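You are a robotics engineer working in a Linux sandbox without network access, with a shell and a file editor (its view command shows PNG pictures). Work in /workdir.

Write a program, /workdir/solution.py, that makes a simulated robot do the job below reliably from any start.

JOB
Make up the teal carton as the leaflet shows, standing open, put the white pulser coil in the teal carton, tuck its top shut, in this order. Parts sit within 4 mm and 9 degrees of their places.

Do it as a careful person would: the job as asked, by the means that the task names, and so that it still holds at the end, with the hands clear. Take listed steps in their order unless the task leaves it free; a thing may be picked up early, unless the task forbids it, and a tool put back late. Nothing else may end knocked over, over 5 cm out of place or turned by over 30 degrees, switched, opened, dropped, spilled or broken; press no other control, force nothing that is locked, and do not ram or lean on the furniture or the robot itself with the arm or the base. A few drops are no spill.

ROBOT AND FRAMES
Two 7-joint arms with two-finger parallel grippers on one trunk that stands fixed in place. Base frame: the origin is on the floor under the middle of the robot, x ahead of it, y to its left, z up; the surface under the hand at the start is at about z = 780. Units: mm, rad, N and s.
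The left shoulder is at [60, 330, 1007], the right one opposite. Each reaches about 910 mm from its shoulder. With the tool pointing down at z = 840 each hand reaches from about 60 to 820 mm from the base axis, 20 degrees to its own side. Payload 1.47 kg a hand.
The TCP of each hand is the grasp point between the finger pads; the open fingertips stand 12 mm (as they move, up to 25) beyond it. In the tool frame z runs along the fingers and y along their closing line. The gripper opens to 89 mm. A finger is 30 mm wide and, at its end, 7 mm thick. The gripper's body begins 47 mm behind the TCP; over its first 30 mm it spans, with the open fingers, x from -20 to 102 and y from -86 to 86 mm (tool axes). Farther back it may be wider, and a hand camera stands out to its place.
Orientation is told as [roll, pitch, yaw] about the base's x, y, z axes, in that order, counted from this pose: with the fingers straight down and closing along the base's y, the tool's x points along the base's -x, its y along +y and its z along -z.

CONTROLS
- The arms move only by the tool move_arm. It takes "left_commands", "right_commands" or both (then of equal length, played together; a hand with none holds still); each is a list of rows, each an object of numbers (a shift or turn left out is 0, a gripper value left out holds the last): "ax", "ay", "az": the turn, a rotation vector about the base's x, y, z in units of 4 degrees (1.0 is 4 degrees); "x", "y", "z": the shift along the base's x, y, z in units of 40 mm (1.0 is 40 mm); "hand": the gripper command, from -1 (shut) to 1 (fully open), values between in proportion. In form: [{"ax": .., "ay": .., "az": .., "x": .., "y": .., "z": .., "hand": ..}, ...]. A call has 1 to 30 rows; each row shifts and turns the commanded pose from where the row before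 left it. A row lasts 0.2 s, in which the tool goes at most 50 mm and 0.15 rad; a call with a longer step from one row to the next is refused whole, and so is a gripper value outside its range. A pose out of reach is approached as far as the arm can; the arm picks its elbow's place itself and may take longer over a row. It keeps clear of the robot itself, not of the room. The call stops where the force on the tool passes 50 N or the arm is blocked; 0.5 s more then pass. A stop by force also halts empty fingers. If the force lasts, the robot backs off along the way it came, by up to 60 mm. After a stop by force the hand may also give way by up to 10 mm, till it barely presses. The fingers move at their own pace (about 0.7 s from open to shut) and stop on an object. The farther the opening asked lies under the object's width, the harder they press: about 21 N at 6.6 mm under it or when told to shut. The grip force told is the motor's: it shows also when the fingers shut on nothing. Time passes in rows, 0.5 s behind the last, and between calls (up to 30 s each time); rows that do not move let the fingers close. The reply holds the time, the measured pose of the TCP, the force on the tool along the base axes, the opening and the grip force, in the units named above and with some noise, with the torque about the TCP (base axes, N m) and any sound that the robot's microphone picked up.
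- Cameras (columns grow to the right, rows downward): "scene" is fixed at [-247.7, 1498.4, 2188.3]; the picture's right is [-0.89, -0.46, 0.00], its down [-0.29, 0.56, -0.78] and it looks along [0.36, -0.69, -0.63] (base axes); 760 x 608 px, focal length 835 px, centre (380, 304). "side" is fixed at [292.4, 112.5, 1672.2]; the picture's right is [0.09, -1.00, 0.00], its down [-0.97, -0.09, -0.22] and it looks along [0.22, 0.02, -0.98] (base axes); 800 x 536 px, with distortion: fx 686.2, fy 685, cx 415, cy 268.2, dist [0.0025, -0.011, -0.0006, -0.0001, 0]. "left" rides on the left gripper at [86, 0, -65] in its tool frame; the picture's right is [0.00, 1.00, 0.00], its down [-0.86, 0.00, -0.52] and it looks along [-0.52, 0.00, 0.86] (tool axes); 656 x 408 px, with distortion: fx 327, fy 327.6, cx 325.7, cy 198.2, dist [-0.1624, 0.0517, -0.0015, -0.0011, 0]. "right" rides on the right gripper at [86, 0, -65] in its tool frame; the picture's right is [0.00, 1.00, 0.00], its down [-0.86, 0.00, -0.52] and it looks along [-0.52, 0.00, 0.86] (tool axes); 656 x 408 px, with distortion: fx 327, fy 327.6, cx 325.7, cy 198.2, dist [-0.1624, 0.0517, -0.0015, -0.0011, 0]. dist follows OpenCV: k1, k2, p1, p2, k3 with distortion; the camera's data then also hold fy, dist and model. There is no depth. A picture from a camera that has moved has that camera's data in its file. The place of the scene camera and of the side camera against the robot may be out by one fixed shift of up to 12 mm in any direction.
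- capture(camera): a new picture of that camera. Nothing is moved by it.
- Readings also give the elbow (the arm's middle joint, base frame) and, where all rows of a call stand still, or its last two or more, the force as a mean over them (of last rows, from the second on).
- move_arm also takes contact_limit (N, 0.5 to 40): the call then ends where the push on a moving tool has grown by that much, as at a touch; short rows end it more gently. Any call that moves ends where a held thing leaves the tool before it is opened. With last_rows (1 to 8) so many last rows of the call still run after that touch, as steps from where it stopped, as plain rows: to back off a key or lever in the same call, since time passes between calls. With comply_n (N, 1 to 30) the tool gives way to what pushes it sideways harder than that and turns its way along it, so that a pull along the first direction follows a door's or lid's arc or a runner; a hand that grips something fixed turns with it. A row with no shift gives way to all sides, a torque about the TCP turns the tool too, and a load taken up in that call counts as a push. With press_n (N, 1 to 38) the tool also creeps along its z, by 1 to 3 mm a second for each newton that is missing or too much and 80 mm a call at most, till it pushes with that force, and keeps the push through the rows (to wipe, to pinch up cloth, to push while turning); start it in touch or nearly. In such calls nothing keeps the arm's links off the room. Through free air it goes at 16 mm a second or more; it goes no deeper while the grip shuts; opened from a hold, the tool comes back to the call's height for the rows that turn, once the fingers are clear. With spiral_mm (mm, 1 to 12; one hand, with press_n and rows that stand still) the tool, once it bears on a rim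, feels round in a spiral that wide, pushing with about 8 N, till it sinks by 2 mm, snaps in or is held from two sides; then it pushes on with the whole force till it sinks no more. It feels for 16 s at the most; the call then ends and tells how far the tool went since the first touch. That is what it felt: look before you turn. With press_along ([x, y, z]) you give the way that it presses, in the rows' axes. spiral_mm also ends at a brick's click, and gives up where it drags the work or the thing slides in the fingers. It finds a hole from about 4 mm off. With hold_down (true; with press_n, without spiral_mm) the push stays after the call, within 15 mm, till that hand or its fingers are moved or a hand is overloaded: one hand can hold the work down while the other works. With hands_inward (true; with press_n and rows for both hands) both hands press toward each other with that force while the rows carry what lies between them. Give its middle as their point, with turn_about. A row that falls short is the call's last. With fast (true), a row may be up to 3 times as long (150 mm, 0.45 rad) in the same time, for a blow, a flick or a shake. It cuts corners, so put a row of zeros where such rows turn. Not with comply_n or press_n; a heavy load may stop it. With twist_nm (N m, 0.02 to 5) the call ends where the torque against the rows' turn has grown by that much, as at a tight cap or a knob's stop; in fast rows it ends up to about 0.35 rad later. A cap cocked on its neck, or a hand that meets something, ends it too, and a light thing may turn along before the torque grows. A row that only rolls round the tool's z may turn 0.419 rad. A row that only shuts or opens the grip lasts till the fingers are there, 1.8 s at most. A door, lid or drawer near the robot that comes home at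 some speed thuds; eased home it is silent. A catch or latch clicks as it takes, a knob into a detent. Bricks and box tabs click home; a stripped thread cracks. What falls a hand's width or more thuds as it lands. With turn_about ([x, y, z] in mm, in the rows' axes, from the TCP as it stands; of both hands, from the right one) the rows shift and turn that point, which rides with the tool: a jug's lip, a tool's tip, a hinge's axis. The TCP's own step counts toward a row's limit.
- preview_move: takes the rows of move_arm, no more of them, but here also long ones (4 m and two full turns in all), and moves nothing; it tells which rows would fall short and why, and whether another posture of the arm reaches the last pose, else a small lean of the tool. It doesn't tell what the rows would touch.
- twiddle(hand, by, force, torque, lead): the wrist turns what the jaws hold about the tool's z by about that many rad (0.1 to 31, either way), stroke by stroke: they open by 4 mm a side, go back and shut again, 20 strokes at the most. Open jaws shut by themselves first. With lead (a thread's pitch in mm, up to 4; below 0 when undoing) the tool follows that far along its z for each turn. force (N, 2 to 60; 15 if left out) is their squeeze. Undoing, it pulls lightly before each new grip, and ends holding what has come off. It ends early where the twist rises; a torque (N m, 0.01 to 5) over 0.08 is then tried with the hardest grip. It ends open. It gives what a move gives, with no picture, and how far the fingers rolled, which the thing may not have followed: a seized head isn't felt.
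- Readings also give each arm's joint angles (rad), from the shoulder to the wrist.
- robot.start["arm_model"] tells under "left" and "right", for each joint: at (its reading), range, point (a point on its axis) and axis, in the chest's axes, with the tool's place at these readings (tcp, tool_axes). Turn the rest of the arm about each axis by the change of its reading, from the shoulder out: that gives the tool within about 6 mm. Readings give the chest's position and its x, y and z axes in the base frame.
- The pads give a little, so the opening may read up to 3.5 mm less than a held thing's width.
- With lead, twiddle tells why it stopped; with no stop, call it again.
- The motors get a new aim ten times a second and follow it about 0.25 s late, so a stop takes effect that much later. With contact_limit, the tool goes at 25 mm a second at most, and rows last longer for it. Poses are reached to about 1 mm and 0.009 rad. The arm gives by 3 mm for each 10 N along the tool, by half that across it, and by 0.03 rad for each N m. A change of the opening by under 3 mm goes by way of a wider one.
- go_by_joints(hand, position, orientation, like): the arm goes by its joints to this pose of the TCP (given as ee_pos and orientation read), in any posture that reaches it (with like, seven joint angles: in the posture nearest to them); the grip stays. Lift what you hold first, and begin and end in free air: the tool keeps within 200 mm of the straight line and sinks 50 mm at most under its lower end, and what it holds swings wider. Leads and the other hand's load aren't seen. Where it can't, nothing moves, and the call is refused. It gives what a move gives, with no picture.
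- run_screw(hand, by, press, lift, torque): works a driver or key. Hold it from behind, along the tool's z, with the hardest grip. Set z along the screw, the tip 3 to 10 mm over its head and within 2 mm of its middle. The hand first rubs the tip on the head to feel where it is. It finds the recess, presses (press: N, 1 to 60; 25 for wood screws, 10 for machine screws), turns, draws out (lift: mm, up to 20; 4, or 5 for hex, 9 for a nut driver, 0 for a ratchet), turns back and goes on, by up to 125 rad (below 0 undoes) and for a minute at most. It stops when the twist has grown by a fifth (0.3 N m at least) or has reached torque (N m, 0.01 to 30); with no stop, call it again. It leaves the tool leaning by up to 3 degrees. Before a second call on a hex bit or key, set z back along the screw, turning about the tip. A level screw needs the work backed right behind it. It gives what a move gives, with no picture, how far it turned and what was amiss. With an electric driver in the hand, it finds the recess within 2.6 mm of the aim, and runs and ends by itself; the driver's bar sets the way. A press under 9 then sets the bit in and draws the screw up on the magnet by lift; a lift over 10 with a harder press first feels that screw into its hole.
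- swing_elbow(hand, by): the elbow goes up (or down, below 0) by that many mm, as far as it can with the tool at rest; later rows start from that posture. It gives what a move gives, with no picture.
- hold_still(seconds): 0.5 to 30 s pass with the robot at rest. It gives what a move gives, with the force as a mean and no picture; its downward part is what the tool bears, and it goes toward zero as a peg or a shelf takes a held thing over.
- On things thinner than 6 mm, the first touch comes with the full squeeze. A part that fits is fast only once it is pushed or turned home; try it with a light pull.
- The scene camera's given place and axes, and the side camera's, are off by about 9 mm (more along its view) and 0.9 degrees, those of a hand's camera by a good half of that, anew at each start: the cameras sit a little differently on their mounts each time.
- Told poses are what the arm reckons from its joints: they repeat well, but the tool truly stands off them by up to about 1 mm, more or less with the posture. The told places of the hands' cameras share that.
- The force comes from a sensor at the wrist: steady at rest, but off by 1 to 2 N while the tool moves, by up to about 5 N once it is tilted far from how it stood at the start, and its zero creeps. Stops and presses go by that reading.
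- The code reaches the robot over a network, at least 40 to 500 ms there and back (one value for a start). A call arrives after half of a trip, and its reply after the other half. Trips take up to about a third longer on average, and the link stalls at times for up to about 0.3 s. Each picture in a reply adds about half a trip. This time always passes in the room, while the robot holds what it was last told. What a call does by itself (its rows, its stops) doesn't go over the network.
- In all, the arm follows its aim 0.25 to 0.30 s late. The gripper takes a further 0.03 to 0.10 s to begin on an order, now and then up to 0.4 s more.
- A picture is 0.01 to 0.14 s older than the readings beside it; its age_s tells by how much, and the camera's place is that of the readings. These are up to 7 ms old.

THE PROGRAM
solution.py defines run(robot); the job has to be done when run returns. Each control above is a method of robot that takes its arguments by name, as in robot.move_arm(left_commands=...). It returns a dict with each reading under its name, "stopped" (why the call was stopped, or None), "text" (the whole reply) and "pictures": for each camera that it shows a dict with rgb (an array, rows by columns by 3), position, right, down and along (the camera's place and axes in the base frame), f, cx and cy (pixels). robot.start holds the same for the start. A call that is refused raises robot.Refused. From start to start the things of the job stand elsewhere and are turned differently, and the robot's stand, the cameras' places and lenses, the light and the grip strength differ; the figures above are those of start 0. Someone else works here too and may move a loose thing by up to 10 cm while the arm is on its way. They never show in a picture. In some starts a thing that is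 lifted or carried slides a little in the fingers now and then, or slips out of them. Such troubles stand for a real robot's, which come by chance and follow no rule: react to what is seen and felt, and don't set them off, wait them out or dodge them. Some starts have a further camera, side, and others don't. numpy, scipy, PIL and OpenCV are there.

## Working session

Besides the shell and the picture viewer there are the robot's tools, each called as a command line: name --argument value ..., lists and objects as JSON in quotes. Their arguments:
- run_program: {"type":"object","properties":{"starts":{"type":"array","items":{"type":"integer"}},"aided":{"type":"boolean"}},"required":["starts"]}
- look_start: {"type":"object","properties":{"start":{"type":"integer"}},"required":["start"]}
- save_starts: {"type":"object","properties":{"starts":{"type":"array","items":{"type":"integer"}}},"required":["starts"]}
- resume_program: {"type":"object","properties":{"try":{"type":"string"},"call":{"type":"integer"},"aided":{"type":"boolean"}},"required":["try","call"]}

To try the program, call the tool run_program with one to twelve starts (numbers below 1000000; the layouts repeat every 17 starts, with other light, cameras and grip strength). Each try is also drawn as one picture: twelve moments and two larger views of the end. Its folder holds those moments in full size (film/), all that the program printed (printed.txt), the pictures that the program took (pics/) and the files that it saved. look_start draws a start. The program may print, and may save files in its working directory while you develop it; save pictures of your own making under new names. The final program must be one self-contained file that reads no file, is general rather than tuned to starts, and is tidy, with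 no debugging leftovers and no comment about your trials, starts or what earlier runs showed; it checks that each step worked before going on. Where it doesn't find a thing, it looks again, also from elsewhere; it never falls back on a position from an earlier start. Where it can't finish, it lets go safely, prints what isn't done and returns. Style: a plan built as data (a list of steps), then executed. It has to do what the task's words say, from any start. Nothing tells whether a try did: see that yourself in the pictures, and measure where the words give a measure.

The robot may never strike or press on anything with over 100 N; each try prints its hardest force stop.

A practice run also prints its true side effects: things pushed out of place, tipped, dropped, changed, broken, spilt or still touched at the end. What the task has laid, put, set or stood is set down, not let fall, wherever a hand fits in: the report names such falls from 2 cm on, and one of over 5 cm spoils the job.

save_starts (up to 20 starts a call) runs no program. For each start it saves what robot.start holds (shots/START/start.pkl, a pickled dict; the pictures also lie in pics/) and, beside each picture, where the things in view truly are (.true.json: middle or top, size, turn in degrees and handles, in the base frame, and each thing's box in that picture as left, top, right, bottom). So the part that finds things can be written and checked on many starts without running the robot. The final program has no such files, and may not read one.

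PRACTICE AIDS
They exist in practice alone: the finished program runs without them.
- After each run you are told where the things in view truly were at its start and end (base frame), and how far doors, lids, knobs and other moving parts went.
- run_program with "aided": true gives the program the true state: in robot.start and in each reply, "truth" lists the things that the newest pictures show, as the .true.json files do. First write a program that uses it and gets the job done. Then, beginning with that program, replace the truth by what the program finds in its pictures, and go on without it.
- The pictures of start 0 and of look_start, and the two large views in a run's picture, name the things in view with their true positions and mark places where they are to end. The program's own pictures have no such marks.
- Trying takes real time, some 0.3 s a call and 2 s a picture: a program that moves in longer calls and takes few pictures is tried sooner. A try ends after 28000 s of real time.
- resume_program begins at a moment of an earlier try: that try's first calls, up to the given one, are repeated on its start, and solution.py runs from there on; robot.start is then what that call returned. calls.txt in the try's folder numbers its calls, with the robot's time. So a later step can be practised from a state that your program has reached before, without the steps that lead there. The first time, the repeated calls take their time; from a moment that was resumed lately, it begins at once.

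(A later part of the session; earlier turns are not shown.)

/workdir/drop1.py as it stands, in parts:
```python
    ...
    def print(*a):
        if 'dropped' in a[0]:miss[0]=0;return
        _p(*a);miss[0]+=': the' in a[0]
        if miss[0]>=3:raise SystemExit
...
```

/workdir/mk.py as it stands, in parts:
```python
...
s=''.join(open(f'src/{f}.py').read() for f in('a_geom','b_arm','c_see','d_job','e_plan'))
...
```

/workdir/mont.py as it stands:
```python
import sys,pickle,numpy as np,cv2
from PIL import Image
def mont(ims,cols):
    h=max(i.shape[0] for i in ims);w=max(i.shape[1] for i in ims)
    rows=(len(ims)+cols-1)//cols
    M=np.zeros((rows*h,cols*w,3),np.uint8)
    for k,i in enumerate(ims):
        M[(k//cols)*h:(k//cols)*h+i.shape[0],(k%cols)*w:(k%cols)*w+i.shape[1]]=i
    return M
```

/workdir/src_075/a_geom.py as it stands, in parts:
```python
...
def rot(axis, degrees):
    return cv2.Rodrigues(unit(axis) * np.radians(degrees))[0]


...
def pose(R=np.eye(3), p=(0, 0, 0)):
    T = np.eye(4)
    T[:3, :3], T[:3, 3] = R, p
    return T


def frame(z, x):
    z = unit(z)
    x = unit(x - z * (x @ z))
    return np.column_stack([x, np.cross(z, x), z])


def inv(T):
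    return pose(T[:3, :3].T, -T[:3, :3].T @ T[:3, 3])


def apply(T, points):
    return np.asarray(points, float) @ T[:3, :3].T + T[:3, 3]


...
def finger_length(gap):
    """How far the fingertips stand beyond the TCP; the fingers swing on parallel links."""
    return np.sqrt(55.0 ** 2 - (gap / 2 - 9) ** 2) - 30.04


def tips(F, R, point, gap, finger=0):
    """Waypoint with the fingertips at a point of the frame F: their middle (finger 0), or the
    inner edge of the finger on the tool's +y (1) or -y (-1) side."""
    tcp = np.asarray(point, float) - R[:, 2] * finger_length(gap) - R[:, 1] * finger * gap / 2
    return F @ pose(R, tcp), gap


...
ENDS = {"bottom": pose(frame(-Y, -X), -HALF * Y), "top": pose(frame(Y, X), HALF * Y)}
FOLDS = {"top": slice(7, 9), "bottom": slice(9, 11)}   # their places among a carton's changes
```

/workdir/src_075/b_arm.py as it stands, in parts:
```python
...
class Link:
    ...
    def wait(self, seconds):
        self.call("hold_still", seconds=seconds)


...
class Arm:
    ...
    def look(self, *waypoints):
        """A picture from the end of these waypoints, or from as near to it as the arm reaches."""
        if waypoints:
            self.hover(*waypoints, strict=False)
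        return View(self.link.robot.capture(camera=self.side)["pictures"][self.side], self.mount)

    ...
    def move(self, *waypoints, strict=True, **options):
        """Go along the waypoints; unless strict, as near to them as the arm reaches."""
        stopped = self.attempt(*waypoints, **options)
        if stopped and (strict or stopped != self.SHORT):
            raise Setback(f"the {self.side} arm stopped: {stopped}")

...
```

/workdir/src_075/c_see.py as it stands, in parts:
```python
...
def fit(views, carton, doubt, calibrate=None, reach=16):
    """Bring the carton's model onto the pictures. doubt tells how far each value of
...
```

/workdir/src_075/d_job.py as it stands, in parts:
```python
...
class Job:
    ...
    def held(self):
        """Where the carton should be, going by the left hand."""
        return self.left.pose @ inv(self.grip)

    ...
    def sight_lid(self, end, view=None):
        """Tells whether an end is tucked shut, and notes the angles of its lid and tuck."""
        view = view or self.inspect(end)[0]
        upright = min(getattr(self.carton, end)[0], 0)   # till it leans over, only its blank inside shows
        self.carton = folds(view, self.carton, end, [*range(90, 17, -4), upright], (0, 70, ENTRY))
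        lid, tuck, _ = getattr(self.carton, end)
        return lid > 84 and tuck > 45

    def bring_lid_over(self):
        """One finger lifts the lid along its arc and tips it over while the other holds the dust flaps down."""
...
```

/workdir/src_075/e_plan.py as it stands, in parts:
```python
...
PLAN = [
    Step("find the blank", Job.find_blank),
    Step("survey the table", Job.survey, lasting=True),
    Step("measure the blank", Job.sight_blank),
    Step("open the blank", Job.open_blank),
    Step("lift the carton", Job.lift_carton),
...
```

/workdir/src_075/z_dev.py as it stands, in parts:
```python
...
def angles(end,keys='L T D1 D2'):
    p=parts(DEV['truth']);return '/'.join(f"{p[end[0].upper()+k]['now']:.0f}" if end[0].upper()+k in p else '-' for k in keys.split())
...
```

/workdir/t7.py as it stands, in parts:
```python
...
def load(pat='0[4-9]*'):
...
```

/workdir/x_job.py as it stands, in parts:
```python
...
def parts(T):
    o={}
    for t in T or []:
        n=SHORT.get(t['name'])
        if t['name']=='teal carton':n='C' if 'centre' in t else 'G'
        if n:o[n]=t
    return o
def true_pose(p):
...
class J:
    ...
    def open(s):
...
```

```bash
cd /workdir; sed -n 371,700p src/d_job.py; cat src/e_plan.py
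```

```text
            self.choose_spot()
            raise Setback("something is in the way of the carton")
        self.carton = replace(self.carton, K=self.standing)
        self.let_go()
        try:
            self.sight_standing()
        finally:
            left.hover(shift(left.aim, self.spot[:3, :3] @ (0, 110, 110)))

    def restand(self):
        """Carry the standing carton to its spot and hold it there, or over it if the lid is yet to be laid back."""
        arm, E = self.right, self.carton.K @ ENDS["top"]
        arm.turn_to(tips(E, ALONG, (0, 0, 75), 66))
        arm.move(tips(E, ALONG, (0, 0, 30), 66), tips(E, ALONG, (0, 0, -8.5), SIDE)[0], step=15)
        arm.seize(CARTON, 38)
        T = tips(self.standing @ ENDS["top"], ALONG, (0, 0, -8.5), SIDE)[0]
        arm.hover(shift(arm.aim, 45 * Z), step=15)
        arm.turn_to(shift(T, 45 * Z))
        self.set_down(arm, T)
        self.carton = replace(self.carton, K=self.standing)
        self.steady()
        if self.packed:
            return "fold the top dust flaps"
        if self.carton.top[0] > -50:
            arm.hover(shift(arm.aim, (0, -120, 150)))
            self.left.hover(shift(self.left.aim, 45 * Z), self.station @ UPRIGHT @ STEADY)
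            self.inspect("top")
        return "crease the top tuck"

    def let_go(self):
        """Open the left hand and draw it out level, from under the lid."""
        left = self.left
        left.release(62)
        T = pose(left.aim[:3, :3], [*left.aim[:2, 3], (self.carton.K @ STEADY)[2, 3]])
        out = self.carton.K[:3, 2]
        left.hover(T, shift(T, 22 * out), shift(T, 45 * out + 8 * Z), step=8)

    def sight_standing(self):
        """Measure the free carton with both cameras; returns the view from above."""
        K = self.carton.K
        T = K @ STEADY
        if self.left.aim[2, 2] < -0.9:
            self.left.swing(shift(T, 240 * K[:3, 2] + 200 * Z), SIDELONG)
        views = [self.left.look(shift(T, 30 * Z - 135 * T[:3, 2])),
                 self.right.look(tips(K @ ENDS["top"], across(away=10), (0, 10, 75), self.right.opening))]
        carton, share = fit(views, self.carton, (4, 1, 4, 0.5, 5, 0.5))
        off = inv(self.standing) @ carton.K
        if share < 0.5 or np.linalg.norm(off[:3, 3]) > 12 or np.degrees(np.linalg.norm(rotvec(off[:3, :3]))) > 12:
            raise Setback("the carton does not stand where it was put", "find the carton")
        self.carton = carton
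        return views[1]

    def steady(self):
        left = self.left
        self.sight_standing()
        T = self.carton.K @ STEADY
        out = self.carton.K[:3, 2]
        left.hover((shift(T, 45 * out + 10 * Z), 62))
        left.move(shift(T, 18 * out), T, step=10)
        self.take_hold(STEADY)
        self.inspect("top", (1.5, 1, 3, 1, 1, 1))

    # ------------------------------------------------------------ the flaps of one end

    def trace(self, *stops, step, offset=CLEAR):
        """Lead the right hand's fingertips through stops of lean, x, z, opening and finger."""
        self.right.move(*[tips(self.E @ offset, across(lean), (x, 0, z), gap, finger)
                          for lean, x, z, gap, finger in stops], step=step, turn=0.08)

    def crease(self, end):
        """Take the tuck between the fingers and swing the lid back under it, which bends the tuck in."""
        arm, hinge = self.right, np.array([-HALF, 0, 0.5])
        E = self.E @ CLEAR
        arm.hover(tips(E, across(), hinge + 75 * Z, 56))
        arm.move(tips(E, across(), hinge + 45 * Z, 6.5)[0], step=10)
        arm.grip(6.5)
        path = ((-12, 8, 6), (-25, 15, 6), (-38, 22, 6), (-50, 27, 5), (-61, 30, 3))
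        arm.move(*[tips(E, across(lean), hinge + rot(Y, lid) @ Z * LID - across(lean) @ (0, aside, 2), 6.5, -1)
                   for lid, lean, aside in path], step=5)
        arm.grip(16)
        arm.back_off(50, step=8)
        if self.sight_folds(end)[1] < 35:
            raise Setback("the tuck is not creased")

    def sight_folds(self, end):
        """The angles of a lid that stands up or leans back, and of its tuck."""
        view = self.right.look(tips(self.E @ CLEAR, across(), (-45, -15, 85), 16))
        self.carton = folds(view, self.carton, end)
        return getattr(self.carton, end)[:2]

    def lay_back(self):
        """Bend the top lid far back, out of the coil's and the fingers' way."""
        if self.sight_folds("top")[0] > -10:
            self.unbend()
        self.trace((22, -8, 60, 6.5, -1), (22, -12, 29, 6.5, -1), step=20, offset=BETWEEN)
        self.trace((22, -24, 23, 6.5, -1), (20, -31, 13, 6.5, -1), step=4, offset=BETWEEN)
        self.trace((10, -38, 6, 6.5, -1), (-2, -43, 0.3, 6.5, -1), step=4)
        self.link.wait(2)
        self.trace((10, -38, 6, 6.5, -1), step=10)
        self.trace((20, -30, 14, 6.5, -1), (22, -18, 28, 6.5, -1), (10, -10, 65, 16, -1), step=10, offset=BETWEEN)
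        self.carton = replace(self.carton, top=(-72, *self.carton.top[1:]))

    def widen(self):
        """Bend the weak top dust flap outward, so that the coil's foot gets past it."""
        arm = self.right
        arm.hover(tips(self.E, across(), (2, -1.5, 60), 6.5))
        arm.move(tips(self.E, across(), (2, -1.5, 12), 6.5), step=12)
        arm.move(tips(self.E, across(), (2, 15.5, 12), 6.5), step=4)
        self.link.wait(1)
        arm.hover(tips(self.E, across(), (2, 8, 14), 6.5), tips(self.E, across(), (2, 8, 65), 16), step=12)
        self.carton = replace(self.carton, top=(*self.carton.top[:2], -25))

    def pinch_flaps(self):
        """Sweep both bottom dust flaps inward at once, and press them flat."""
        arm, E = self.right, self.E
        arm.hover(tips(E, ALONG, (3, 0, 60), 58))
        arm.move(tips(E, ALONG, (3, 0, 9), 58), step=15)
        arm.grip(8)
        arm.move(tips(E, ALONG, (3, 0, 3), 8), tips(E, ALONG, (3, 0, 0.8), 8), step=4)
        self.link.wait(2)
        arm.hover(tips(E, ALONG, (3, 0, 65), 8), step=15)
        self.carton = replace(self.carton, bottom=(*self.carton.bottom[:2], 60))

    def push_flaps(self):
        """Fold the top dust flaps one by one with a corner of the shut fingers."""
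        arm = self.right

        def corner(away, y, z, side):
            R = across(away=away)
            return tips(self.E, R, np.array([2, y, z]) + side * 15 * R[:, 0], 8)

        arm.hover(corner(0, 38, 45, 1), step=20)
        arm.move(corner(0, 38, 14, 1), corner(0, 28, 14, 1), step=6)
        arm.move(corner(0, 16, 11, 1), corner(0, 8, 6, 1), corner(0, 3, 0, 1), step=3)
        self.link.wait(1)
        arm.move(corner(0, 3, 35, 1), corner(35, -28, 32, -1), step=20)
        arm.move(corner(35, -28, 16, -1), step=6)
        arm.move(corner(35, -18, 13, -1), corner(35, -11, 7, -1), corner(35, -8, -1.5, -1), step=3)
        self.link.wait(2)
        arm.hover(corner(35, -8, 30, -1), tips(self.E, across(), (0, 0, 65), 8), step=15)
        self.carton = replace(self.carton, top=(*self.carton.top[:2], 60))

    def sight_lid(self, end, view=None):
        """Tells whether an end is tucked shut, and notes the angles of its lid and tuck."""
        view = view or self.inspect(end)[0]
        upright = min(getattr(self.carton, end)[0], 0)   # till it leans over, only its blank inside shows
        self.carton = folds(view, self.carton, end, [*range(90, 17, -4), upright], (0, 70, ENTRY))
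        lid, tuck, _ = getattr(self.carton, end)
        return lid > 84 and tuck > 45

    def bring_lid_over(self):
        """One finger lifts the lid along its arc and tips it over while the other holds the dust flaps down."""
        self.trace((-9, -74, 58, 86, -1), step=25, offset=REACHING)
        self.right.grip(86)
        self.trace((-9, -74, -7, 86, -1), step=10, offset=REACHING)
        self.trace((-9, -63.5, -7, 79, -1), (-5, -62.8, 1, 79, -1), (-2, -60, 11, 79, -1), (0, -54.5, 19, 71, -1),
                   (0, -43.5, 26, 56, -1), (4, -26, 28, 38, -1), (12, 10, 3.5, 38, 1), step=5, offset=REACHING)
        self.trace((15, 10, 3.5, 26.5, 1), step=2.5, offset=REACHING)
        self.trace((13, -4, 22, 30.5, -1), (10, 0, 16.5, 34, -1), (3, -1, 10.8, 34, -1), step=4)

    def aim_tuck(self, end):
        """One finger holds the lid while the other bends the tuck, little by little, till it points
        at the slot behind the wall; tells whether it does."""
        arm = self.right
        doubt = np.r_[1.5, 1, 1, 1, 1, 1, 2, 0, 0, 0, 0]
        doubt[FOLDS[end]] = 5, 15
        guess = replace(self.carton, **{end: (65, getattr(self.carton, end)[1], 80)})
        self.carton = fit([arm.look()], guess, doubt, reach=10)[0]
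        self.E = self.carton.K @ ENDS[end]
        self.trace((3, -1.3, 10.8, 29, -1), (3, -1.3, 10.8, 25, -1), (11.5, 23, 5.8, 28.5, 1), step=3)
        for _ in range(9):
            tuck = cut_edges(arm.look(), self.E)[1]
            if tuck > ENTRY - 2:
                break
            arm.grip(arm.opening - np.clip((ENTRY - tuck) / 4.5, 0.8, 2.5))
        return abs(tuck - ENTRY) < 6.5

    def dip_tuck(self):
        """Take the finger off the tuck, and lower the lid till the tuck is in the slot."""
        arm = self.right
        x = apply(inv(self.E) @ arm.pose, (0, arm.gap / 2, finger_length(arm.gap)))[0] + 2
        self.trace(*[(lean, x + out, z, arm.opening, 1) for lean, out, z in ((11, 0, 5.8), (10, 0, 2.4), (2.5, 1, 2.4))],
                   step=1.5)

    def unbend(self):
        """Lead the lid back by the tuck's edge, and push that edge outward: the tuck opens again."""
        self.trace((5, 26, 12, 30, 1), (0, 26, 50, 30, 1), (0, 33, 45, 6.5, -1), (0, 33, 3, 6.5, -1), step=10)
        path = ((0, 20, 3), (0, 12, 8), (0, 3.5, 21), (3, -12.7, 30), (8, -31, 30), (12, -45, 23),
                (15, -53, 13.5), (15, -65, 20.5))
        self.trace(*[(lean, x + 7, z, 6.5, -1) for lean, x, z in path], step=5)
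        self.link.wait(1)
        self.trace((15, -50, 25, 6.5, -1), (5, -35, 65, 6.5, -1), step=10)

    def tuck(self, end):
        self.sight_lid(end)
        lid = getattr(self.carton, end)[0]
        if lid < 70:
            if lid > -5:
                self.unbend()
            self.bring_lid_over()
            if not self.aim_tuck(end):
                self.unbend()
                self.carton = replace(self.carton, **{end: (-45, 70, 60)})
                raise Setback("the tuck does not point at the slot")
            self.dip_tuck()
        gap = self.right.opening
        self.trace((3, 4, 4.5, gap, -1), (0, 7, 0.8, gap, -1), step=2)
        self.trace((0, 8, 60, gap, -1), step=15)
        self.carton = replace(self.carton, **{end: (90, ENTRY, 90)})
        if not self.sight_lid(end):
            raise Setback("the lid is not tucked in")
        self.carton = replace(self.carton, **{end: (90, ENTRY, 90)})

    # ------------------------------------------------------------ the coil

    def coil_grips(self, middles, toward_lid):
        """Ways to take the coil by its sides, as yaw and lean, and the room that each leaves
        beside a carton standing at each of these places."""
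        def distance(points, others):
            return np.linalg.norm((points[:, None] - others)[..., :2], axis=2).min(0)

        first = wrap(heading(self.coil[:3, 0]) + 30, 180) - 30
        ways, rooms = [(yaw, lean) for lean in (0, -12) for yaw in (first, first + 180) if yaw < 175], []
        for yaw, lean in ways:
            T = pose(rot(Z, yaw) @ rot(Y, lean) @ down(0), self.coil[:3, 3])
            fingers = apply(T, [(0, y, 0) for y in (-38, -15, 15, 38)])
            body = apply(T, [(102, 0, -62), (60, 0, -62), (0, 60, -62), (0, -60, -62)])
            room = np.minimum(distance(fingers, middles) - 50,
                              distance(np.r_[fingers, body], middles + 45 * toward_lid) - 44)
            clear = self.table.at(self.table.to_tall, body).min() - 8
            rooms.append(np.minimum(room, min(2 * clear, 20)) + 0.4 * lean - 0.01 * abs(yaw + 70))
        return ways, np.array(rooms)

    def pick_coil(self):
        if self.packed:
            return "steady the carton"
        arm = self.right
        arm.hover(shift(arm.aim, 25 * Z))
        ways, rooms = self.coil_grips(self.carton.K[None, :3, 3], -self.carton.K[:3, 0])
        if rooms.max() < 0:
            self.choose_spot()
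            if np.linalg.norm((self.standing - self.carton.K)[:3, 3]) > 15:
                raise Setback("the coil lies too near the carton", "restand the carton")
        yaw, lean = ways[rooms.argmax()]
        R = rot(Z, yaw) @ rot(Y, lean) @ down(0)
        floor = self.coil[:3, 3] - PIN_TOP * Z
        arm.turn_to(tips(BASE, R, floor + 110 * Z, 40))
        for height, slack in ((50, 8), (9, 2.5)):
            stopped = arm.attempt(tips(BASE, R, floor + height * Z, 40), step=12, contact_limit=4 if height < 20 else 40)
            score, F = spot_coil(arm.look(), self.coil, 30)[0]
            off = inv(self.coil) @ F
            if score < (0.07 if np.linalg.norm(off[:3, 3]) < slack else 0.14):
                raise Setback("the coil has been moved", "find the coil")
            self.coil = F
            floor = F[:3, 3] - PIN_TOP * Z
            if stopped or np.linalg.norm(off[:3, 3]) > slack or abs(wrap(heading(off[:3, 0]), 180)) > 10:
                raise Setback("the coil is not between the fingers")
        arm.seize(COIL, 14)
        self.coil_grip = arm.aim, lean
        arm.hover(shift(arm.aim, 30 * Z), shift(arm.aim, 85 * Z))

    def put_coil_back(self):
        arm, T = self.right, self.coil_grip[0]
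        arm.rise(TABLE + 130, step=10)
        arm.turn_to(shift(T, 85 * Z))
        self.set_down(arm, T)

    def put_coil(self):
        """Lower the coil along the flap that was bent outward, and let it go as deep as the fingers fit in."""
        arm = self.right

        def over(y, z, away=self.coil_grip[1]):
            return tips(self.carton.K @ ENDS["top"], across(away=away), (0, y, z), COIL_WIDE)[0]

        arm.turn_to(over(10, 60, 10))
        carton, share = fit([arm.look()], self.carton, (3, 0.3, 3, 0.2, 3, 0.2), reach=10)
        if share < 0.35:
            self.put_coil_back()
            raise Setback("the carton does not stand where it was put", "find the carton")
        if np.linalg.norm((carton.K - self.carton.K)[:3, 3]) > 3:
            self.carton = carton
        arm.hover(over(4, 50), over(4, 34), step=15)
        arm.attempt(over(4, 22), over(0.5, 16), over(0.5, -4.5), step=4, contact_limit=3)
        if arm.pose[2, 3] > over(0, 2.5)[2, 3]:
            raise Setback("the coil does not go into the carton")
        arm.release(COIL_WIDE + 4)
        arm.hover(shift(arm.aim, 25 * Z), shift(arm.aim, 70 * Z), step=8)
        if not self.sight_contents():
            raise Setback("the coil is not seen in the carton", "find the coil")

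    def sight_contents(self):
        """Tells whether the coil stands in the carton."""
        arm, E = self.right, self.carton.K @ ENDS["top"]
        arm.turn_to(tips(E, across(), (0, -58, 62), arm.opening))
        score, F = spot_coil(arm.look(), pose(p=[*E[:2, 3], TABLE + PIN_TOP + 2]), 12)[0]
        self.packed = score > 0.08
        if self.packed:
            self.coil = F
        return self.packed

    # ------------------------------------------------------------ ending

    def finish(self):
        self.let_go()
        if not self.sight_lid("top", self.sight_standing()):
            raise Setback("the top has sprung open", "steady the carton")
        self.right.hover(shift(self.right.aim, 60 * Z))

    def clear_hands(self):
        """After a setback, lift the right hand clear, and the left one if it has come out empty."""
        with suppress(Setback):
            self.right.rise(min(self.right.pose[2, 3] + 70, TABLE + 300), step=15)
            if not self.left.load:
                self.left.grip(max(self.left.opening, 62))
                self.left.attempt(shift(self.left.pose, -50 * self.left.pose[:3, 2]), step=15)

    def give_up(self):
        """Set down what the hands hold, and take them away."""
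        left, right = self.left, self.right
        with suppress(Setback):
            if right.load == COIL:
                self.put_coil_back()
            elif right.load:
                self.set_down(right, tips(self.standing @ ENDS["top"], ALONG, (0, 0, -8.5), SIDE)[0])
            self.park(right)
        with suppress(Setback):
            if left.load and self.held[2, 1] > 0.5:
                self.stand()
            elif left.load:
                self.set_down(left, shift(self.spot, (HALF + 1) * Z) @ CARRY)


# ---------------------------------------------------------------- the plan

# A lasting step stays done when a setback leads back to an earlier one.
Step = namedtuple("Step", "name action arguments lasting", defaults=((), False))

PLAN = [
    Step("find the blank", Job.find_blank),
    Step("survey the table", Job.survey, lasting=True),
    Step("measure the blank", Job.sight_blank),
    Step("open the blank", Job.open_blank),
    Step("lift the carton", Job.lift_carton),
    Step("square the carton", Job.square),
    Step("crease the bottom tuck", Job.crease, ("bottom",), lasting=True),
    Step("fold the bottom dust flaps", Job.pinch_flaps, lasting=True),
    Step("tuck the bottom shut", Job.tuck, ("bottom",), lasting=True),
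    Step("turn the carton over", Job.turn_over),
    Step("crease the top tuck", Job.crease, ("top",), lasting=True),
    Step("lay the top lid back", Job.lay_back),
    Step("widen the opening", Job.widen),
    Step("stand the carton", Job.stand),
    Step("pick up the coil", Job.pick_coil),
    Step("put the coil in", Job.put_coil),
    Step("steady the carton", Job.steady),
    Step("fold the top dust flaps", Job.push_flaps, lasting=True),
    Step("tuck the top shut", Job.tuck, ("top",)),
    Step("let go", Job.finish),
]
# These run only after a setback; each tells at which step the work goes on.
REMEDIES = [
    Step("find the carton", Job.find_carton),
    Step("restand the carton", Job.restand),
    Step("find the coil", Job.recover_coil),
]
TRIES = 4


def execute(job, plan, remedies):
    steps = {step.name: step for step in plan + remedies}
    names = [step.name for step in plan]
    following = dict(zip(names, names[1:]))
    failures, done = Counter(), set()
    name = reached = names[0]
    while name:
        step = steps[name]
        reached = name if name in names else reached
        try:
            onward = None if name in done else step.action(job, *step.arguments)
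            if step.lasting:
                done.add(name)
            name = onward or following.get(name)
        except Setback as setback:
            print(f"{name}: {setback}")
            failures[name] += 1
            if failures[name] >= TRIES:
                job.give_up()
                print("Not done:", ", ".join(n for n in names[names.index(reached):] if n not in done))
                return
            job.clear_hands()
            name = setback.remedy or name
    print("The coil is in the carton, and the carton is shut.")


def run(robot):
    execute(Job(robot), PLAN, REMEDIES)
```

```bash
cd /workdir; cat src/z_dev.py; cat mk.py; cat probe3.py; cat vt.py
```

```text
# ======== dev overlay
import pickle,base64,sys
np.set_printoptions(precision=1,suppress=True,linewidth=170)
#PARTS
LOG=[]
DEV=dict(calls=0,tag='',n=0,truth=None,line='',job=None)
def err(K,T): D=inv(T)@K;return np.r_[D[:3,3],np.degrees(rotvec(D[:3,:3]))]
def note(*a): DEV['line']+=' '+' '.join(f'{x:.1f}' if isinstance(x,float) else str(x) for x in a)
class Spy:
    def __init__(s,robot): s.r=robot;s.start=robot.start;s.Refused=robot.Refused
    def __getattr__(s,n):
        def f(**k):
            DEV['calls']+=1;o=getattr(s.r,n)(**k)
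            if n=='capture':
                j=DEV['job'];DEV['truth']=o.get('truth');DEV['n']+=1
                pickle.dump(dict(pic=o['pictures'][k['camera']],truth=o.get('truth'),left=j.left.pose,right=j.right.pose,side=k['camera'],gaps=(j.left.gap,j.right.gap),mount=getattr(j,k['camera']).mount.copy(),carton=j.carton and vars(j.carton)),open(f"d_{DEV['calls']:04d}_{DEV['tag']}.pkl",'wb'))
            elif o.get('stopped') and 'held thing' not in o['stopped'] and DEV['tag']!='stand':note('<'+o['stopped'][:60]+'>')
            if n=='move_arm' and np.linalg.norm(o['right_moment'])>.25 and np.linalg.norm(o['right_contact_force'])>2.5 and DEV['tag'] not in('push_flaps','survey'):note(f"M{np.linalg.norm(o['right_moment']):.2f}@{DEV['calls']}")
            LOG.append((DEV['calls'],DEV['tag'],n,k,{a:b for a,b in o.items() if a not in('pictures','truth')}))
            return o
        return f
def angles(end,keys='L T D1 D2'):
    p=parts(DEV['truth']);return '/'.join(f"{p[end[0].upper()+k]['now']:.0f}" if end[0].upper()+k in p else '-' for k in keys.split())
_fit=fit
def fit(views,carton,doubt,calibrate=None,reach=16):
    c,q=_fit(views,carton,doubt,calibrate,reach);p=parts(DEV['truth']);K=true_pose(p)
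    if VERBOSE and reach!=5 and K is not None:note(f'q{q:.2f}',err(c.K,K).round(1).tolist().__str__().replace(' ',''),f"S{c.corner:.0f}/{p['S']['now'] if 'S' in p else -1:.0f}")
    elif reach!=5 and DEV['tag'] not in('lift_carton','find_carton') and (q<.55 or K is not None and c.corner>30 and abs(err(c.K,K)[:3]).max()>3.5):note(f'q{q:.2f}',err(c.K,K).round(0).astype(int) if K is not None else '')
    return c,q
def trueC(tr):
    p=parts(tr);K=true_pose(p);g=lambda k:p[k]['now'] if k in p else 0
    return None if K is None else Carton(K,p['S']['now'] if 'S' in p else 90,(g('TL'),g('TT'),(g('TD1')+g('TD2'))/2),(g('BL'),g('BT'),(g('BD1')+g('BD2'))/2))
def judge(name,f):
    def g(*a):
        c,q=f(*a);T=trueC(DEV['truth'])
        if T and (name=='locate' or T.quarter or q<.6 or abs(err(c.K,T.K)).max()>4):note(f"{name} {q:.2f} k{'U' if T.upright else T.quarter} S{T.corner:.0f} tilt{np.degrees(np.arcsin(T.K[2,1])):.0f}",str(err(c.K,T.K).round().astype(int).tolist()).replace(' ',''))
        if name=='locate' and PEEK and T and np.linalg.norm((T.K[:3,3]-a[2])[:2])<60:return replace(c,K=T.K,corner=T.corner),1
        return c,q
    return g
locate,refit=judge('locate',locate),judge('refit',refit)
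_in=Job.inspect
def inspect(s,end,*a):
    r=_in(s,end,*a);T=trueC(DEV['truth'])
    if T and INSPECT:note('E'+str(err(s.E,T.K@ENDS[end])[:3].round(1).tolist()).replace(' ',''),'off'+str(err(s.held,T.K)[:4].round().astype(int).tolist()).replace(' ',''))
    return r
Job.inspect=inspect;INSPECT=0
def wrap_step(step):
    def action(job,*a):
        DEV['tag']=step.action.__name__+''.join(x[0] for x in a)
        pickle.dump((DEV['calls'],step.name,{k:(vars(v) if k in('carton','table') and v else v) for k,v in vars(job).items() if k not in('link','left','right','views')},[{k:(tuple(v) if k=='load' and v else v) for k,v in vars(x).items() if k!='link'} for x in(job.left,job.right)]),open(f"state_{DEV['calls']:04d}_{DEV['tag']}.pkl",'wb'))
        c0=DEV['calls']
        try:
            r=step.action(job,*a);n=step.action.__name__
            if n=='survey':note('spot',job.spot[:2,3],round(heading(job.spot[:3,0])),'mount',job.right.mount[:3])
            pass
            if n=='tuck':note(angles(a[0]))
            if n in('put_coil','finish','pick_coil','survey') and 'coil' in parts(DEV['truth']):
                c=parts(DEV['truth'])['coil'];K=true_pose(parts(DEV['truth']))
                if n=='put_coil' and K is not None:note('in K',apply(inv(K),c['centre']),wrap(c['yaw']-heading(K[:3,0]),90).round(),c['tilt'],'seen',apply(inv(K),job.coil[:3,3])[[0,2]],angles('top'))
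                elif n!='finish':note('coil err',job.coil[:2,3]-c['centre'][:2])
            return r
        finally:
            if DEV['line']:print(f"{c0} {DEV['tag']}:{DEV['line']}");DEV['line']=''
            if STOP==DEV['tag']:raise SystemExit
    return step._replace(action=action)
_ce=cut_edges
def cut_edges(v,E):
    a=_ce(v,E);note(f"{a[1]:.0f}({angles(DEV['tag'][-1],'T')})");return a
_sl=Job.sight_lid
def sight_lid(s,end,*v):
    a=_sl(s,end,*v);note(f"lid{getattr(s.carton,end)[0]:.0f}({angles(end,'L')})");return a
Job.sight_lid=sight_lid
_sf=Job.sight_folds
def sight_folds(s,end):
    a=_sf(s,end);t=angles(end,'L T')
    if '-'==t[-1] or t[:2]=='-/' or abs(np.array(a)-np.array(t.split('/'),float)).max()>9 or a[1]<50:note('saw %.0f/%.0f'%a,'true',t)
    return a
Job.sight_folds=sight_folds
_att=Arm.attempt
def attempt(s,*w,**o):
    r=_att(s,*w,**o)
    if DEV['tag']=='open_blank' and s.opening==37 and VERBOSE==0 and PEEK==2:
        s.look();T=trueC(DEV['truth']);rest=DEV['job'].rest
        if T:
            sl=rot(Y,T.corner)@Z;P=apply(T.K,[HALF*(sl+Z),-HALF*(sl+Z),HALF*(sl-Z)]);Q=apply(inv(s.pose),P)
            note(f'S{T.corner:.0f} gap{s.gap:.0f} depth far/near',(finger_length(s.gap)-Q[:2,2]).round(),'C',apply(inv(rest),P[2])[[0,2]])
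    if r=='it fell short':
        T=w[-1][0] if isinstance(w[-1],tuple) else w[-1];note('short',T[:3,3].round(),round(heading(T[:3,0])),(s.pose-T)[:3,3].round(),np.array(s.read('joint angles')))
    return r
Arm.attempt=attempt
VERBOSE,PEEK,STOP,STATE,DONE=0,0,'',None,0
#OPTIONS
if 'hook' in globals():hook()
PLAN=[wrap_step(s) for s in PLAN];REMEDIES=[wrap_step(s) for s in REMEDIES]
def run(robot):
    resumed=STATE and robot.start['clock']>0
    if resumed:robot.start.setdefault('pictures',{})
    job=DEV['job']=Job(Spy(robot));plan=PLAN;DEV['truth']=robot.start.get('truth')
    if resumed:
        DEV['calls'],name,state,arms=pickle.loads(__import__('zlib').decompress(base64.b64decode(STATE)))
        names=[s.name for s in PLAN];i=names.index(name) if name in names else DONE
        plan=[Step('resume',lambda job:name)]+[s._replace(action=lambda *a:None) if s.lasting and k<i else s for k,s in enumerate(PLAN)]
        for k,v in state.items():
            if k=='carton' and v:v=Carton(**v)
            if k=='table' and v:t=TableMap.__new__(TableMap);vars(t).update(v);v=t
            setattr(job,k,v)
        for a,d in zip((job.left,job.right),arms):vars(a).update(d);a.load=None if not a.load else CARTON if a.side=='left' else COIL
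    try:execute(job,plan,REMEDIES)
    except SystemExit:pass
    finally:pickle.dump(LOG,open('log.pkl','wb'))
    print('calls',DEV['calls'],'t',round(job.link.reading['clock']))
#!/usr/bin/env python3
# mk.py [final] [OPT=val ...] [resume=RUN:tag]
import sys,glob,base64,zlib,pickle,numpy as np
s=''.join(open(f'src/{f}.py').read() for f in('a_geom','b_arm','c_see','d_job','e_plan'))
if 'final' not in sys.argv:
    x=open('x_job.py').read();opts=''
    for a in sys.argv[1:]:
        k,v=a.split('=',1)
        if k=='resume':
            run,tag=v.split(':');f=sorted(glob.glob(f'runs/{run}*/state_*{tag}.pkl'))[0];d=pickle.load(open(f,'rb'))
            t=d[2].get('table')
            if t:
                for n in('to_edge','to_tall'):t[n]=np.minimum(t[n],130).round().astype(np.float32)
            opts+=f'STATE={base64.b64encode(zlib.compress(pickle.dumps(d),9))!r}\n';print(f,'call',d[0])
        elif k=='extra':s+=open(v).read()
        else:opts+=f'{k}={v!r}\n' if k=='STOP' else f'{k}={v}\n'
    s+=open('src/z_dev.py').read().replace('#PARTS',x[x.index('SHORT='):x.index('def holder_grip')]).replace('#OPTIONS',opts)
compile(s,'s','exec');open('solution.py','w').write(s)


def hook():
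    def exp(job,end):
        arm=job.right
        def st(t):
            o=job.link.reading;a=parts(o.get('truth') or [])
            print(t,round(o['clock'],1),'gap',arm.gap,'F',arm.force,{k:a[k]['now'] for k in('BL','BT','BD1','BD2') if k in a})
        job.sight_lid(end);st('start')
        job.bring_lid_over();st('over');arm.look();st('look')
        doubt = np.r_[1.5, 1, 1, 1, 1, 1, 2, 0, 0, 0, 0];doubt[FOLDS[end]] = 5, 15
        guess = replace(job.carton, **{end: (65, getattr(job.carton, end)[1], 80)})
        job.carton = fit([arm.look()], guess, doubt, reach=10)[0];job.E = job.carton.K @ ENDS[end]
        job.trace((3, -1.3, 10.8, 29, -1), (3, -1.3, 10.8, 25, -1), (11.5, 23, 5.8, 28.5, 1), step=3);st('V');arm.look();st('look')
        g=arm.opening;row=lambda x:{'hand':arm.command(x)}
        arm.grip(g+5);st('open');job.link.wait(3);st('3s')
        arm.send([row(g-3),row(g+5)]);st('quick 3');arm.look();st('look')
        arm.send([row(g-6),row(g+5)]);st('quick 6');arm.look();st('look')
        arm.grip(g-8);st('hold 8');arm.look();st('look');arm.grip(g+5);st('open');job.link.wait(20);arm.look();st('20s')
        raise SystemExit
    i=[s.name for s in PLAN].index('tuck the bottom shut');PLAN[i]=PLAN[i]._replace(action=exp)
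# offline vision helpers
import json,glob,os,sys,time
from mont import *
for f in ('a_geom','b_arm','c_see','d_job'):exec(compile(open(f'/workdir/src/{f}.py').read(),f,'exec'))
np.set_printoptions(precision=1,suppress=True,linewidth=150)
src=open('/workdir/x_job.py').read();exec(src[src.index('SHORT='):src.index('def holder_grip')])
def shot(n,cam):
    d=pickle.load(open(f'shots/{n}/start.pkl','rb'));tr=[]
    for c in ('left','right','scene'):tr+=json.load(open(f'shots/{n}/pics/000_{c}.true.json'))['things']
    return View(d['pictures'][cam],np.zeros(6)),tr
def saved(run,tag):
    o=[]
    for f in sorted(glob.glob(f'runs/{run}*/d_*_{tag}.pkl')):
        d=pickle.load(open(f,'rb'));d['name']=f[5:].replace('/d_',' ').replace('_start',':')[:-4];o.append(d)
    return o
def trueW(tr):
    g=parts(tr)['G'];R=rot(Z,g['yaw']+180);p=np.array(g['top'])+R@[-22,20.55,0];p[2]=TABLE;return pose(R,p)
def u8(im): 
    im=np.clip(im,0,255).astype(np.uint8);return np.ascontiguousarray(np.dstack([im]*3) if im.ndim==2 else im)
def label(im,t): cv2.putText(im,str(t),(2,12),0,.45,(255,255,0),1);return im
def show(ims,cols): Image.fromarray(mont(ims,cols)).save('v/a.png')
def draw(v,c,half=110,sc=2):
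    o=Outline(v,c);cs=c.panels()[0];px=o.pixels(cs);aim,ok=o.seek(cs,3) if len(px) else (px,[])
    m=v.project(c.K[:3,3]).round().astype(int);im=cv2.copyMakeBorder(u8(v.rgb),half,half,half,half,0);m=np.clip(m,0,np.array(v.size)-1)
    im=cv2.resize(im[m[1]:m[1]+2*half,m[0]:m[0]+2*half],None,fx=sc,fy=sc,interpolation=cv2.INTER_CUBIC)
    f=lambda p:tuple(int(round(x)) for x in ((p-m+half+.5)*sc-.5))
    for p,a,k in zip(px,aim,ok):cv2.circle(im,f(p),1,(255,0,0) if not k else (255,255,0),-1)
    return im
def err(K,T): D=inv(T)@K;return np.r_[D[:3,3],np.degrees(rotvec(D[:3,:3]))]
def trueC(tr):
    p=parts(tr);K=true_pose(p);g=lambda k:p[k]['now'] if k in p else 0
    return None if K is None else Carton(K,p['S']['now'] if 'S' in p else 90,(g('TL'),g('TT'),(g('TD1')+g('TD2'))/2),(g('BL'),g('BT'),(g('BD1')+g('BD2'))/2))
def V(d): return View(d['pic'],d['mount'].copy())
def C(d): return Carton(**d['carton'])
```

```bash
cd /workdir; cat > t36.py <<'E'
# t36.py RUN : final fold angles
from vt import *
for r in sorted(glob.glob(f'runs/{sys.argv[1]}*')):
    fs=sorted(glob.glob(r+'/d_*.pkl'));last={}
    for f in fs[-12:]:
        last.update(parts(pickle.load(open(f,'rb'))['truth']))
    print(r[5:],' '.join(f"{k}={last[k]['now']:.1f}" for k in 'S BL BT BD1 BD2 TL TT TD1 TD2'.split() if k in last))
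E
python3 t36.py 075; grep -h "tuck[bt]:" runs/075*/printed.txt | cut -c1-170; cat runs/076*/printed.txt; sed -n '/^SHORT=/,/def holder_grip/p' x_job.py; python3 - <<'E'
import pickle,glob
f=sorted(glob.glob('/workdir/runs/075_start28/d_*.pkl'))[-1]
for t in pickle.load(open(f,'rb'))['truth']:
    if 'carton' in t['name'] or 'coil' in t['name']:print(str(t)[:330])
E
```

```text
075_start27 S=92.0 BL=90.0 BT=102.8 BD1=89.3 BD2=89.4 TL=90.0 TT=100.1 TD1=89.3 TD2=89.5
075_start28 S=88.1 BL=90.0 BT=102.7 BD1=89.3 BD2=89.4 TL=90.0 TT=101.2 TD1=89.3 TD2=89.9
075_start29 S=79.9 BL=-0.1 BT=-0.0 BD1=0.0 BD2=-0.0 TL=0.5 TT=0.1 TD1=0.0 TD2=-0.0
075_start30 S=90.3 BL=90.0 BT=100.9 BD1=89.3 BD2=89.4 TL=90.0 TT=101.0 TD1=89.3 TD2=100.0
075_start31 S=92.0 BL=90.0 BT=102.2 BD1=89.3 BD2=89.5 TL=90.0 TT=98.3 TD1=89.3 TD2=100.0
075_start32 S=88.9 BL=90.0 BT=104.0 BD1=89.3 BD2=89.4 TL=90.0 TT=104.8 TD1=89.3 TD2=100.0
075_start33 S=90.3 BL=90.0 BT=101.4 BD1=89.3 BD2=89.4 TL=90.0 TT=101.5 TD1=89.3 TD2=94.7
075_start35 S=88.3 BL=90.0 BT=104.0 BD1=89.3 BD2=89.4 TL=90.0 TT=98.4 TD1=89.3 TD2=90.7
075_start38 S=91.3 BL=90.0 BT=101.6 BD1=89.3 BD2=89.4 TL=90.0 TT=101.5 TD1=89.3 TD2=100.0
79 tuckb: lid-27(-28) 86(85) 87(86) 102(103) lid91(90) 90/103/89/91
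247 tuckt: lid-72(-61) 85(84) 88(87) 102(101) lid91(90) 90/100/89/90
79 tuckb: lid-29(-30) 83(84) 90(91) 94(95) 99(100) 102(103) lid90(90) 90/103/89/98
185 tuckt: lid-72(-58) 85(84) 86(84) 97(96) 96(96) 101(101) lid90(90) 90/101/89/-
79 tuckb: lid-66(-61) 94(95) 96(96) 100(98) 102(101) lid90(90) 90/101/89/100
183 tuckt: lid-72(-60) 92(91) 92(91) 102(101) lid90(90) 90/101/89/-
79 tuckb: lid-24(-26) 102(103) lid90(90) 90/103/89/92
177 tuckt: lid-72(-59) 84(83) 88(88) 105(103) lid90(90) 90/98/89/100
79 tuckb: lid-29(-30) 86(88) 87(88) 94(94) 108(108) lid89(90) 90/104/89/100
183 tuckt: lid-72(-61) 86(89) 88(90) 104(105) lid88(90) 90/105/89/-
79 tuckb: lid-31(-30) 81(81) 86(87) 98(97) 98(97) 100(99) 101(101) lid90(90) 90/101/89/94
187 tuckt: lid-72(-60) 84(86) 90(91) 101(102) lid90(90) 90/102/89/95
79 tuckb: lid-32(-30) 114(114)
96 tuckb: lid-45(-45) 126(125)
113 tuckb: lid-45(-48) 90(90) 88(90) 108(107) lid87(90) 90/104/89/100
215 tuckt: lid-72(-84) 100(98) 100(98) 98(98) 98(98) 96(98) 96(98) 96(98) 96(98) 98(98) lid90(90) 90/98/89/-
79 tuckb: lid-27(-27) 80(81) 82(83) 97(98) 98(99) 100(102) lid90(90) 90/102/89/90
185 tuckt: lid-72(-60) 84(85) 84(86) 96(97) 96(97) 100(99) 102(102) lid90(90) 90/102/89/100
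start 136.1 gap 6.7 F [0.  0.2 0.2] {'BL': -29.5, 'BT': 69.3, 'BD1': 55.0, 'BD2': 98.0}
over 150.0 gap 33.6 F [0.  0.4 0. ] {'BL': 65.6, 'BT': 66.0, 'BD1': 85.6, 'BD2': 98.0}
look 150.0 gap 33.6 F [0.  0.4 0. ] {'BL': 65.6, 'BT': 66.0, 'BD1': 85.6, 'BD2': 98.0}
V 153.1 gap 28.8 F [-0.1  0.   0.1] {'BL': 67.6, 'BT': 90.1, 'BD1': 85.8, 'BD2': 98.0}
look 153.1 gap 28.8 F [-0.1  0.   0.1] {'BL': 67.6, 'BT': 90.1, 'BD1': 85.8, 'BD2': 98.0}
open 154.6 gap 33.6 F [-0.2  0.2  0.2] {'BL': 67.5, 'BT': 90.1, 'BD1': 85.8, 'BD2': 98.0}
3s 158.2 gap 33.6 F [0.3 0.3 0.4] {'BL': 67.1, 'BT': 90.1, 'BD1': 85.7, 'BD2': 98.0}
quick 3 159.8 gap 33.6 F [0.1 0.2 0.5] {'BL': 66.0, 'BT': 97.9, 'BD1': 85.6, 'BD2': 98.0}
look 159.8 gap 33.6 F [0.1 0.2 0.5] {'BL': 66.0, 'BT': 97.9, 'BD1': 85.6, 'BD2': 98.0}
quick 6 161.6 gap 33.6 F [-0.1  0.2  0.3] {'BL': 65.2, 'BT': 105.1, 'BD1': 85.4, 'BD2': 98.0}
look 161.6 gap 33.6 F [-0.1  0.2  0.3] {'BL': 65.2, 'BT': 105.1, 'BD1': 85.4, 'BD2': 98.0}
hold 8 163.1 gap 20.7 F [-0.1  0.3  0.4] {'BL': 64.6, 'BT': 110.2, 'BD1': 85.3, 'BD2': 98.0}
look 163.1 gap 20.7 F [-0.1  0.3  0.4] {'BL': 64.6, 'BT': 110.2, 'BD1': 85.3, 'BD2': 98.0}
open 164.5 gap 33.6 F [-0.1  0.3  0.4] {'BL': 64.6, 'BT': 110.2, 'BD1': 85.3, 'BD2': 98.0}
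20s 185.2 gap 33.6 F [-0.1 -0.1  0.3] {'BL': 64.0, 'BT': 110.2, 'BD1': 85.2, 'BD2': 98.0}
79 expb: lid-29(-30)
calls 103 t 185
SHORT={'side panel':'S','top lid':'TL','top tuck':'TT','bottom lid':'BL','bottom tuck':'BT','bottom label-side dust flap':'BD2','bottom far-side dust flap':'BD1','top label-side dust flap':'TD2','top far-side dust flap':'TD1','white pulser coil':'coil','blank rest':'rest'}
def parts(T):
    o={}
    for t in T or []:
        n=SHORT.get(t['name'])
        if t['name']=='teal carton':n='C' if 'centre' in t else 'G'
        if n:o[n]=t
    return o
def true_pose(p):
    S=np.radians(p['S']['now'] if 'S' in p else 90);s,c=22*np.sin(S),22*np.cos(S)
    KP={'BL':(s,-22.5,c),'TL':(-s,22.5,-c),'BD1':(0,-21.55,22),'BD2':(0,-21.55,-22),'TD1':(0,21.55,22),'TD2':(0,21.55,-22)}
    n=[k for k in KP if k in p]
    if len(n)<3:return None
    A=np.array([KP[k] for k in n],float);B=np.array([p[k]['pivot'] for k in n],float)
    A2=list(A-A.mean(0));B2=list(B-B.mean(0))
    R=Rotation.align_vectors(B2,A2)[0].as_matrix()
    for k in n:
        ax=np.array(p[k]['axis']);m=Z if k[1]=='L' else np.array([s,0,c])/22
        A2.append(m*60);B2.append(ax*60*np.sign(ax@R@m))
    R=Rotation.align_vectors(B2,A2)[0].as_matrix()
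    return pose(R,B.mean(0)-R@A.mean(0))
def holder_grip(pitch,tip):
{'name': 'teal carton', 'centre': [455.0, 96.0, 803.0], 'size': [44.0, 1.0, 45.0], 'yaw': -66.0, 'tilt': 0, 'foot_top_z': [781.0, 826.0]}
{'name': 'white pulser coil', 'centre': [476.0, 104.0, 792.0], 'size': [38.0, 24.0, 20.0], 'yaw': -64.0, 'tilt': 0, 'foot_top_z': [782.0, 802.0]}
{'name': 'teal carton', 'top': [475.0, 105.0, 783.0], 'size': [42.0, 42.0], 'yaw': -66.0}
{'name': 'carton panel', 'centre': [496.0, 113.0, 803.0], 'moves': 'turns', 'axis': [0.0, 0.0, -1.0], 'pivot': [505.0, 93.0, 781.0], 'now': 88.1, 'shut_open': [0.0, 90.0]}
{'name': 'carton panel', 'centre': [466.0, 125.0, 803.0], 'moves': 'turns', 'axis': [0.0, 0.0, 1.0], 'pivot': [446.0, 116.0, 781.0], 'now': 88.1, 'shut_open': [0.0, 90.0]}
{'name': 'carton leaflet', 'centre': [738.0, 54.0, 913.0], 'size': [420.0, 193.0, 265.0], 'yaw': -88.0, 'tilt': 0, 'foot_top_z': [780.0, 1045.0]}
```

```bash
cd /workdir; cat > t37.py <<'E'
from vt import *
for r in sys.argv[1:]:
    L=pickle.load(open(glob.glob(f'runs/{r}*')[0]+'/log.pkl','rb'));o=''
    for c,tag,n,k,x in L:
        if tag.startswith('tuck') and n=='move_arm' and 'right_commands' in k and list(k['right_commands'][0])==['hand'] and len(k['right_commands'])==1:
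            g=(k['right_commands'][0]['hand']+1)*44.5
            o+=f" {g:.1f}>{x['right_finger_gap']:.1f}" if g<80 else ' |'
    print(r,o)
E
python3 t37.py 075_start27 075_start28 075_start30 075_start32 075_start33 075_start35 075_start38; python3 t23.py 076 85 103 | cut -c1-170; cat t23.py
```

```text
075_start27  | 26.0>26.0 23.5>22.8 | 26.0>26.0 23.5>22.8
075_start28  | 26.0>25.5 23.5>23.5 21.6>22.1 20.8>20.7 | 26.0>26.0 23.5>23.2 22.4>23.2 21.1>21.3
075_start30  | 26.8>26.4 25.5>25.7 24.7>24.8 | 26.4>26.4 24.2>24.5
075_start32  | 26.0>25.6 23.5>24.0 21.6>20.8 | 26.0>25.9 23.5>22.7
075_start33  | 26.0>25.6 23.5>22.8 22.6>22.8 21.6>21.6 20.8>20.8 | 26.0>25.6 23.5>22.8
075_start35  | | | 26.0>26.0 23.5>21.3 | 27.7>28.3 26.9>26.5 25.9>26.5 24.9>24.4 23.6>23.1 22.3>22.4 21.1>20.8 19.9>20.8 18.9>19.2
075_start38  | 26.0>26.5 23.5>23.1 22.4>22.9 21.5>21.6 | 26.0>26.0 23.5>22.9 22.2>22.9 20.8>20.8 20.0>19.9
85 expb move [512.8  43.  947.2] gap 45.6 g 27.3 F [ 0.7 -0.1  0.1]  
86 expb move [512.9  43.  947.2] gap 45.6 g 27.5 F [ 0.5 -0.2 -0.1]  
87 expb move [512.2  42.3 947.2] gap 45.6 g 27.5 F [-1.3 -1.1  0. ]  
88 expb move [512.8  42.8 947.5] gap 45.6 g 27.0 F [ 0.4  0.1 -0.1]  
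91 expb move [512.7  42.8 947.5] gap 45.6 g 26.7 F [0.4 0.1 0. ]  
93 expb move [512.8  42.8 947.5] gap 45.6 g 27.3 F [ 0.4  0.1 -0.1]  
94 expb hold [512.8  42.8 947.5] gap 45.6 g 27.4 F [ 0.5 -0.1 -0.3]  
95 expb move [512.8  42.8 947.5] gap 45.6 g 27.8 F [ 0.4  0.  -0.3]  
97 expb move [512.8  42.8 947.5] gap 45.6 g 27.8 F [ 0.5  0.1 -0.1]  
99 expb move [512.8  42.8 947.5] gap 45.6 g 27.7 F [ 0.5 -0.1 -0.1]  
101 expb move [512.8  42.8 947.5] gap 45.6 g 27.6 F [ 0.5  0.  -0.4]  
102 expb hold [512.8  42.8 947.5] gap 45.6 g 27.2 F [ 0.4 -0.2  0.1]  
import pickle,sys,numpy as np,glob
np.set_printoptions(precision=1,suppress=True,linewidth=170)
run,lo,hi=sys.argv[1],int(sys.argv[2]),int(sys.argv[3]);side=sys.argv[4] if len(sys.argv)>4 else 'left'
for c,tag,n,k,o in pickle.load(open(glob.glob(f'runs/{run}*/log.pkl')[0],'rb')):
    if lo<=c<=hi and n!='capture':print(c,tag,n[:4],np.array(o[side+'_ee_pos']),'gap',o[side+'_finger_gap'],'g',o[side+'_grip_force'],'F',np.array(o[side+'_contact_force']),o.get('stopped') or '',(o.get('sound') or ''))
```

```bash
cd /workdir
cat > probe4.py <<'E'


def hook():
    def exp(job,end):
        arm=job.right;e=end[0].upper()
        def tr():
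            a=parts(job.link.reading.get('truth') or []);return '/'.join(f"{a[e+k]['now']:.1f}" if e+k in a else '-' for k in('L','T'))
        job.sight_lid(end)
        job.bring_lid_over();print('over',tr())
        doubt = np.r_[1.5, 1, 1, 1, 1, 1, 2, 0, 0, 0, 0];doubt[FOLDS[end]] = 5, 15
        guess = replace(job.carton, **{end: (65, getattr(job.carton, end)[1], 80)})
        job.carton = fit([arm.look()], guess, doubt, reach=10)[0];job.E = job.carton.K @ ENDS[end]
        H=job.held@ENDS[end];E=pose(H[:3,:3],job.E[:3,3])
        def corner(mu,x,z,gap=80):
            R=frame((np.tan(np.radians(mu)),-0.14,-1),rot(Z,3)@Y)
            return tips(E,R,np.array([x,13,z])-15*R[:,0],gap,1)
        arm.move(corner(0,34,14,60),corner(4,34,14),corner(MUS[0],34,-4),step=10);print('down',tr())
        for mu in MUS:
            arm.move(corner(mu,26,-4),step=3);job.link.wait(.5);f0=arm.force;o=f'mu {mu}: {tr()} '
            for x in np.arange(24.5,19,-.5):
                arm.move(corner(mu,x,-4));F=(arm.force-f0)@E[:3,0]
                T=inv(E)@arm.pose;c=apply(T,(15,arm.gap/2,finger_length(arm.gap)))
                if F>.35:o+=f' x{c[0]:.1f} F{F:.1f} {tr()}'
                if F>FMAX:break
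            K=true_pose(parts(job.link.reading.get('truth')));z=(inv(K@ENDS[end])@arm.pose)[:3,2] if K is not None else T[:3,2]
            print(o,'lean %.2f true %.2f'%(np.degrees(np.arctan(-T[0,2]/T[2,2])),np.degrees(np.arctan(-z[0]/z[2]))))
        arm.look()
        raise SystemExit
    i=[s.name for s in PLAN].index(WHICH);PLAN[i]=PLAN[i]._replace(action=exp)
E
./mk.py resume=075_start28:tuckb extra=probe4.py 'MUS=(6,8,9,10,11,12)' FMAX=1.8 'WHICH="tuck the bottom shut"'
```

```text
runs/075_start28/state_0079_tuckb.pkl call 79
```

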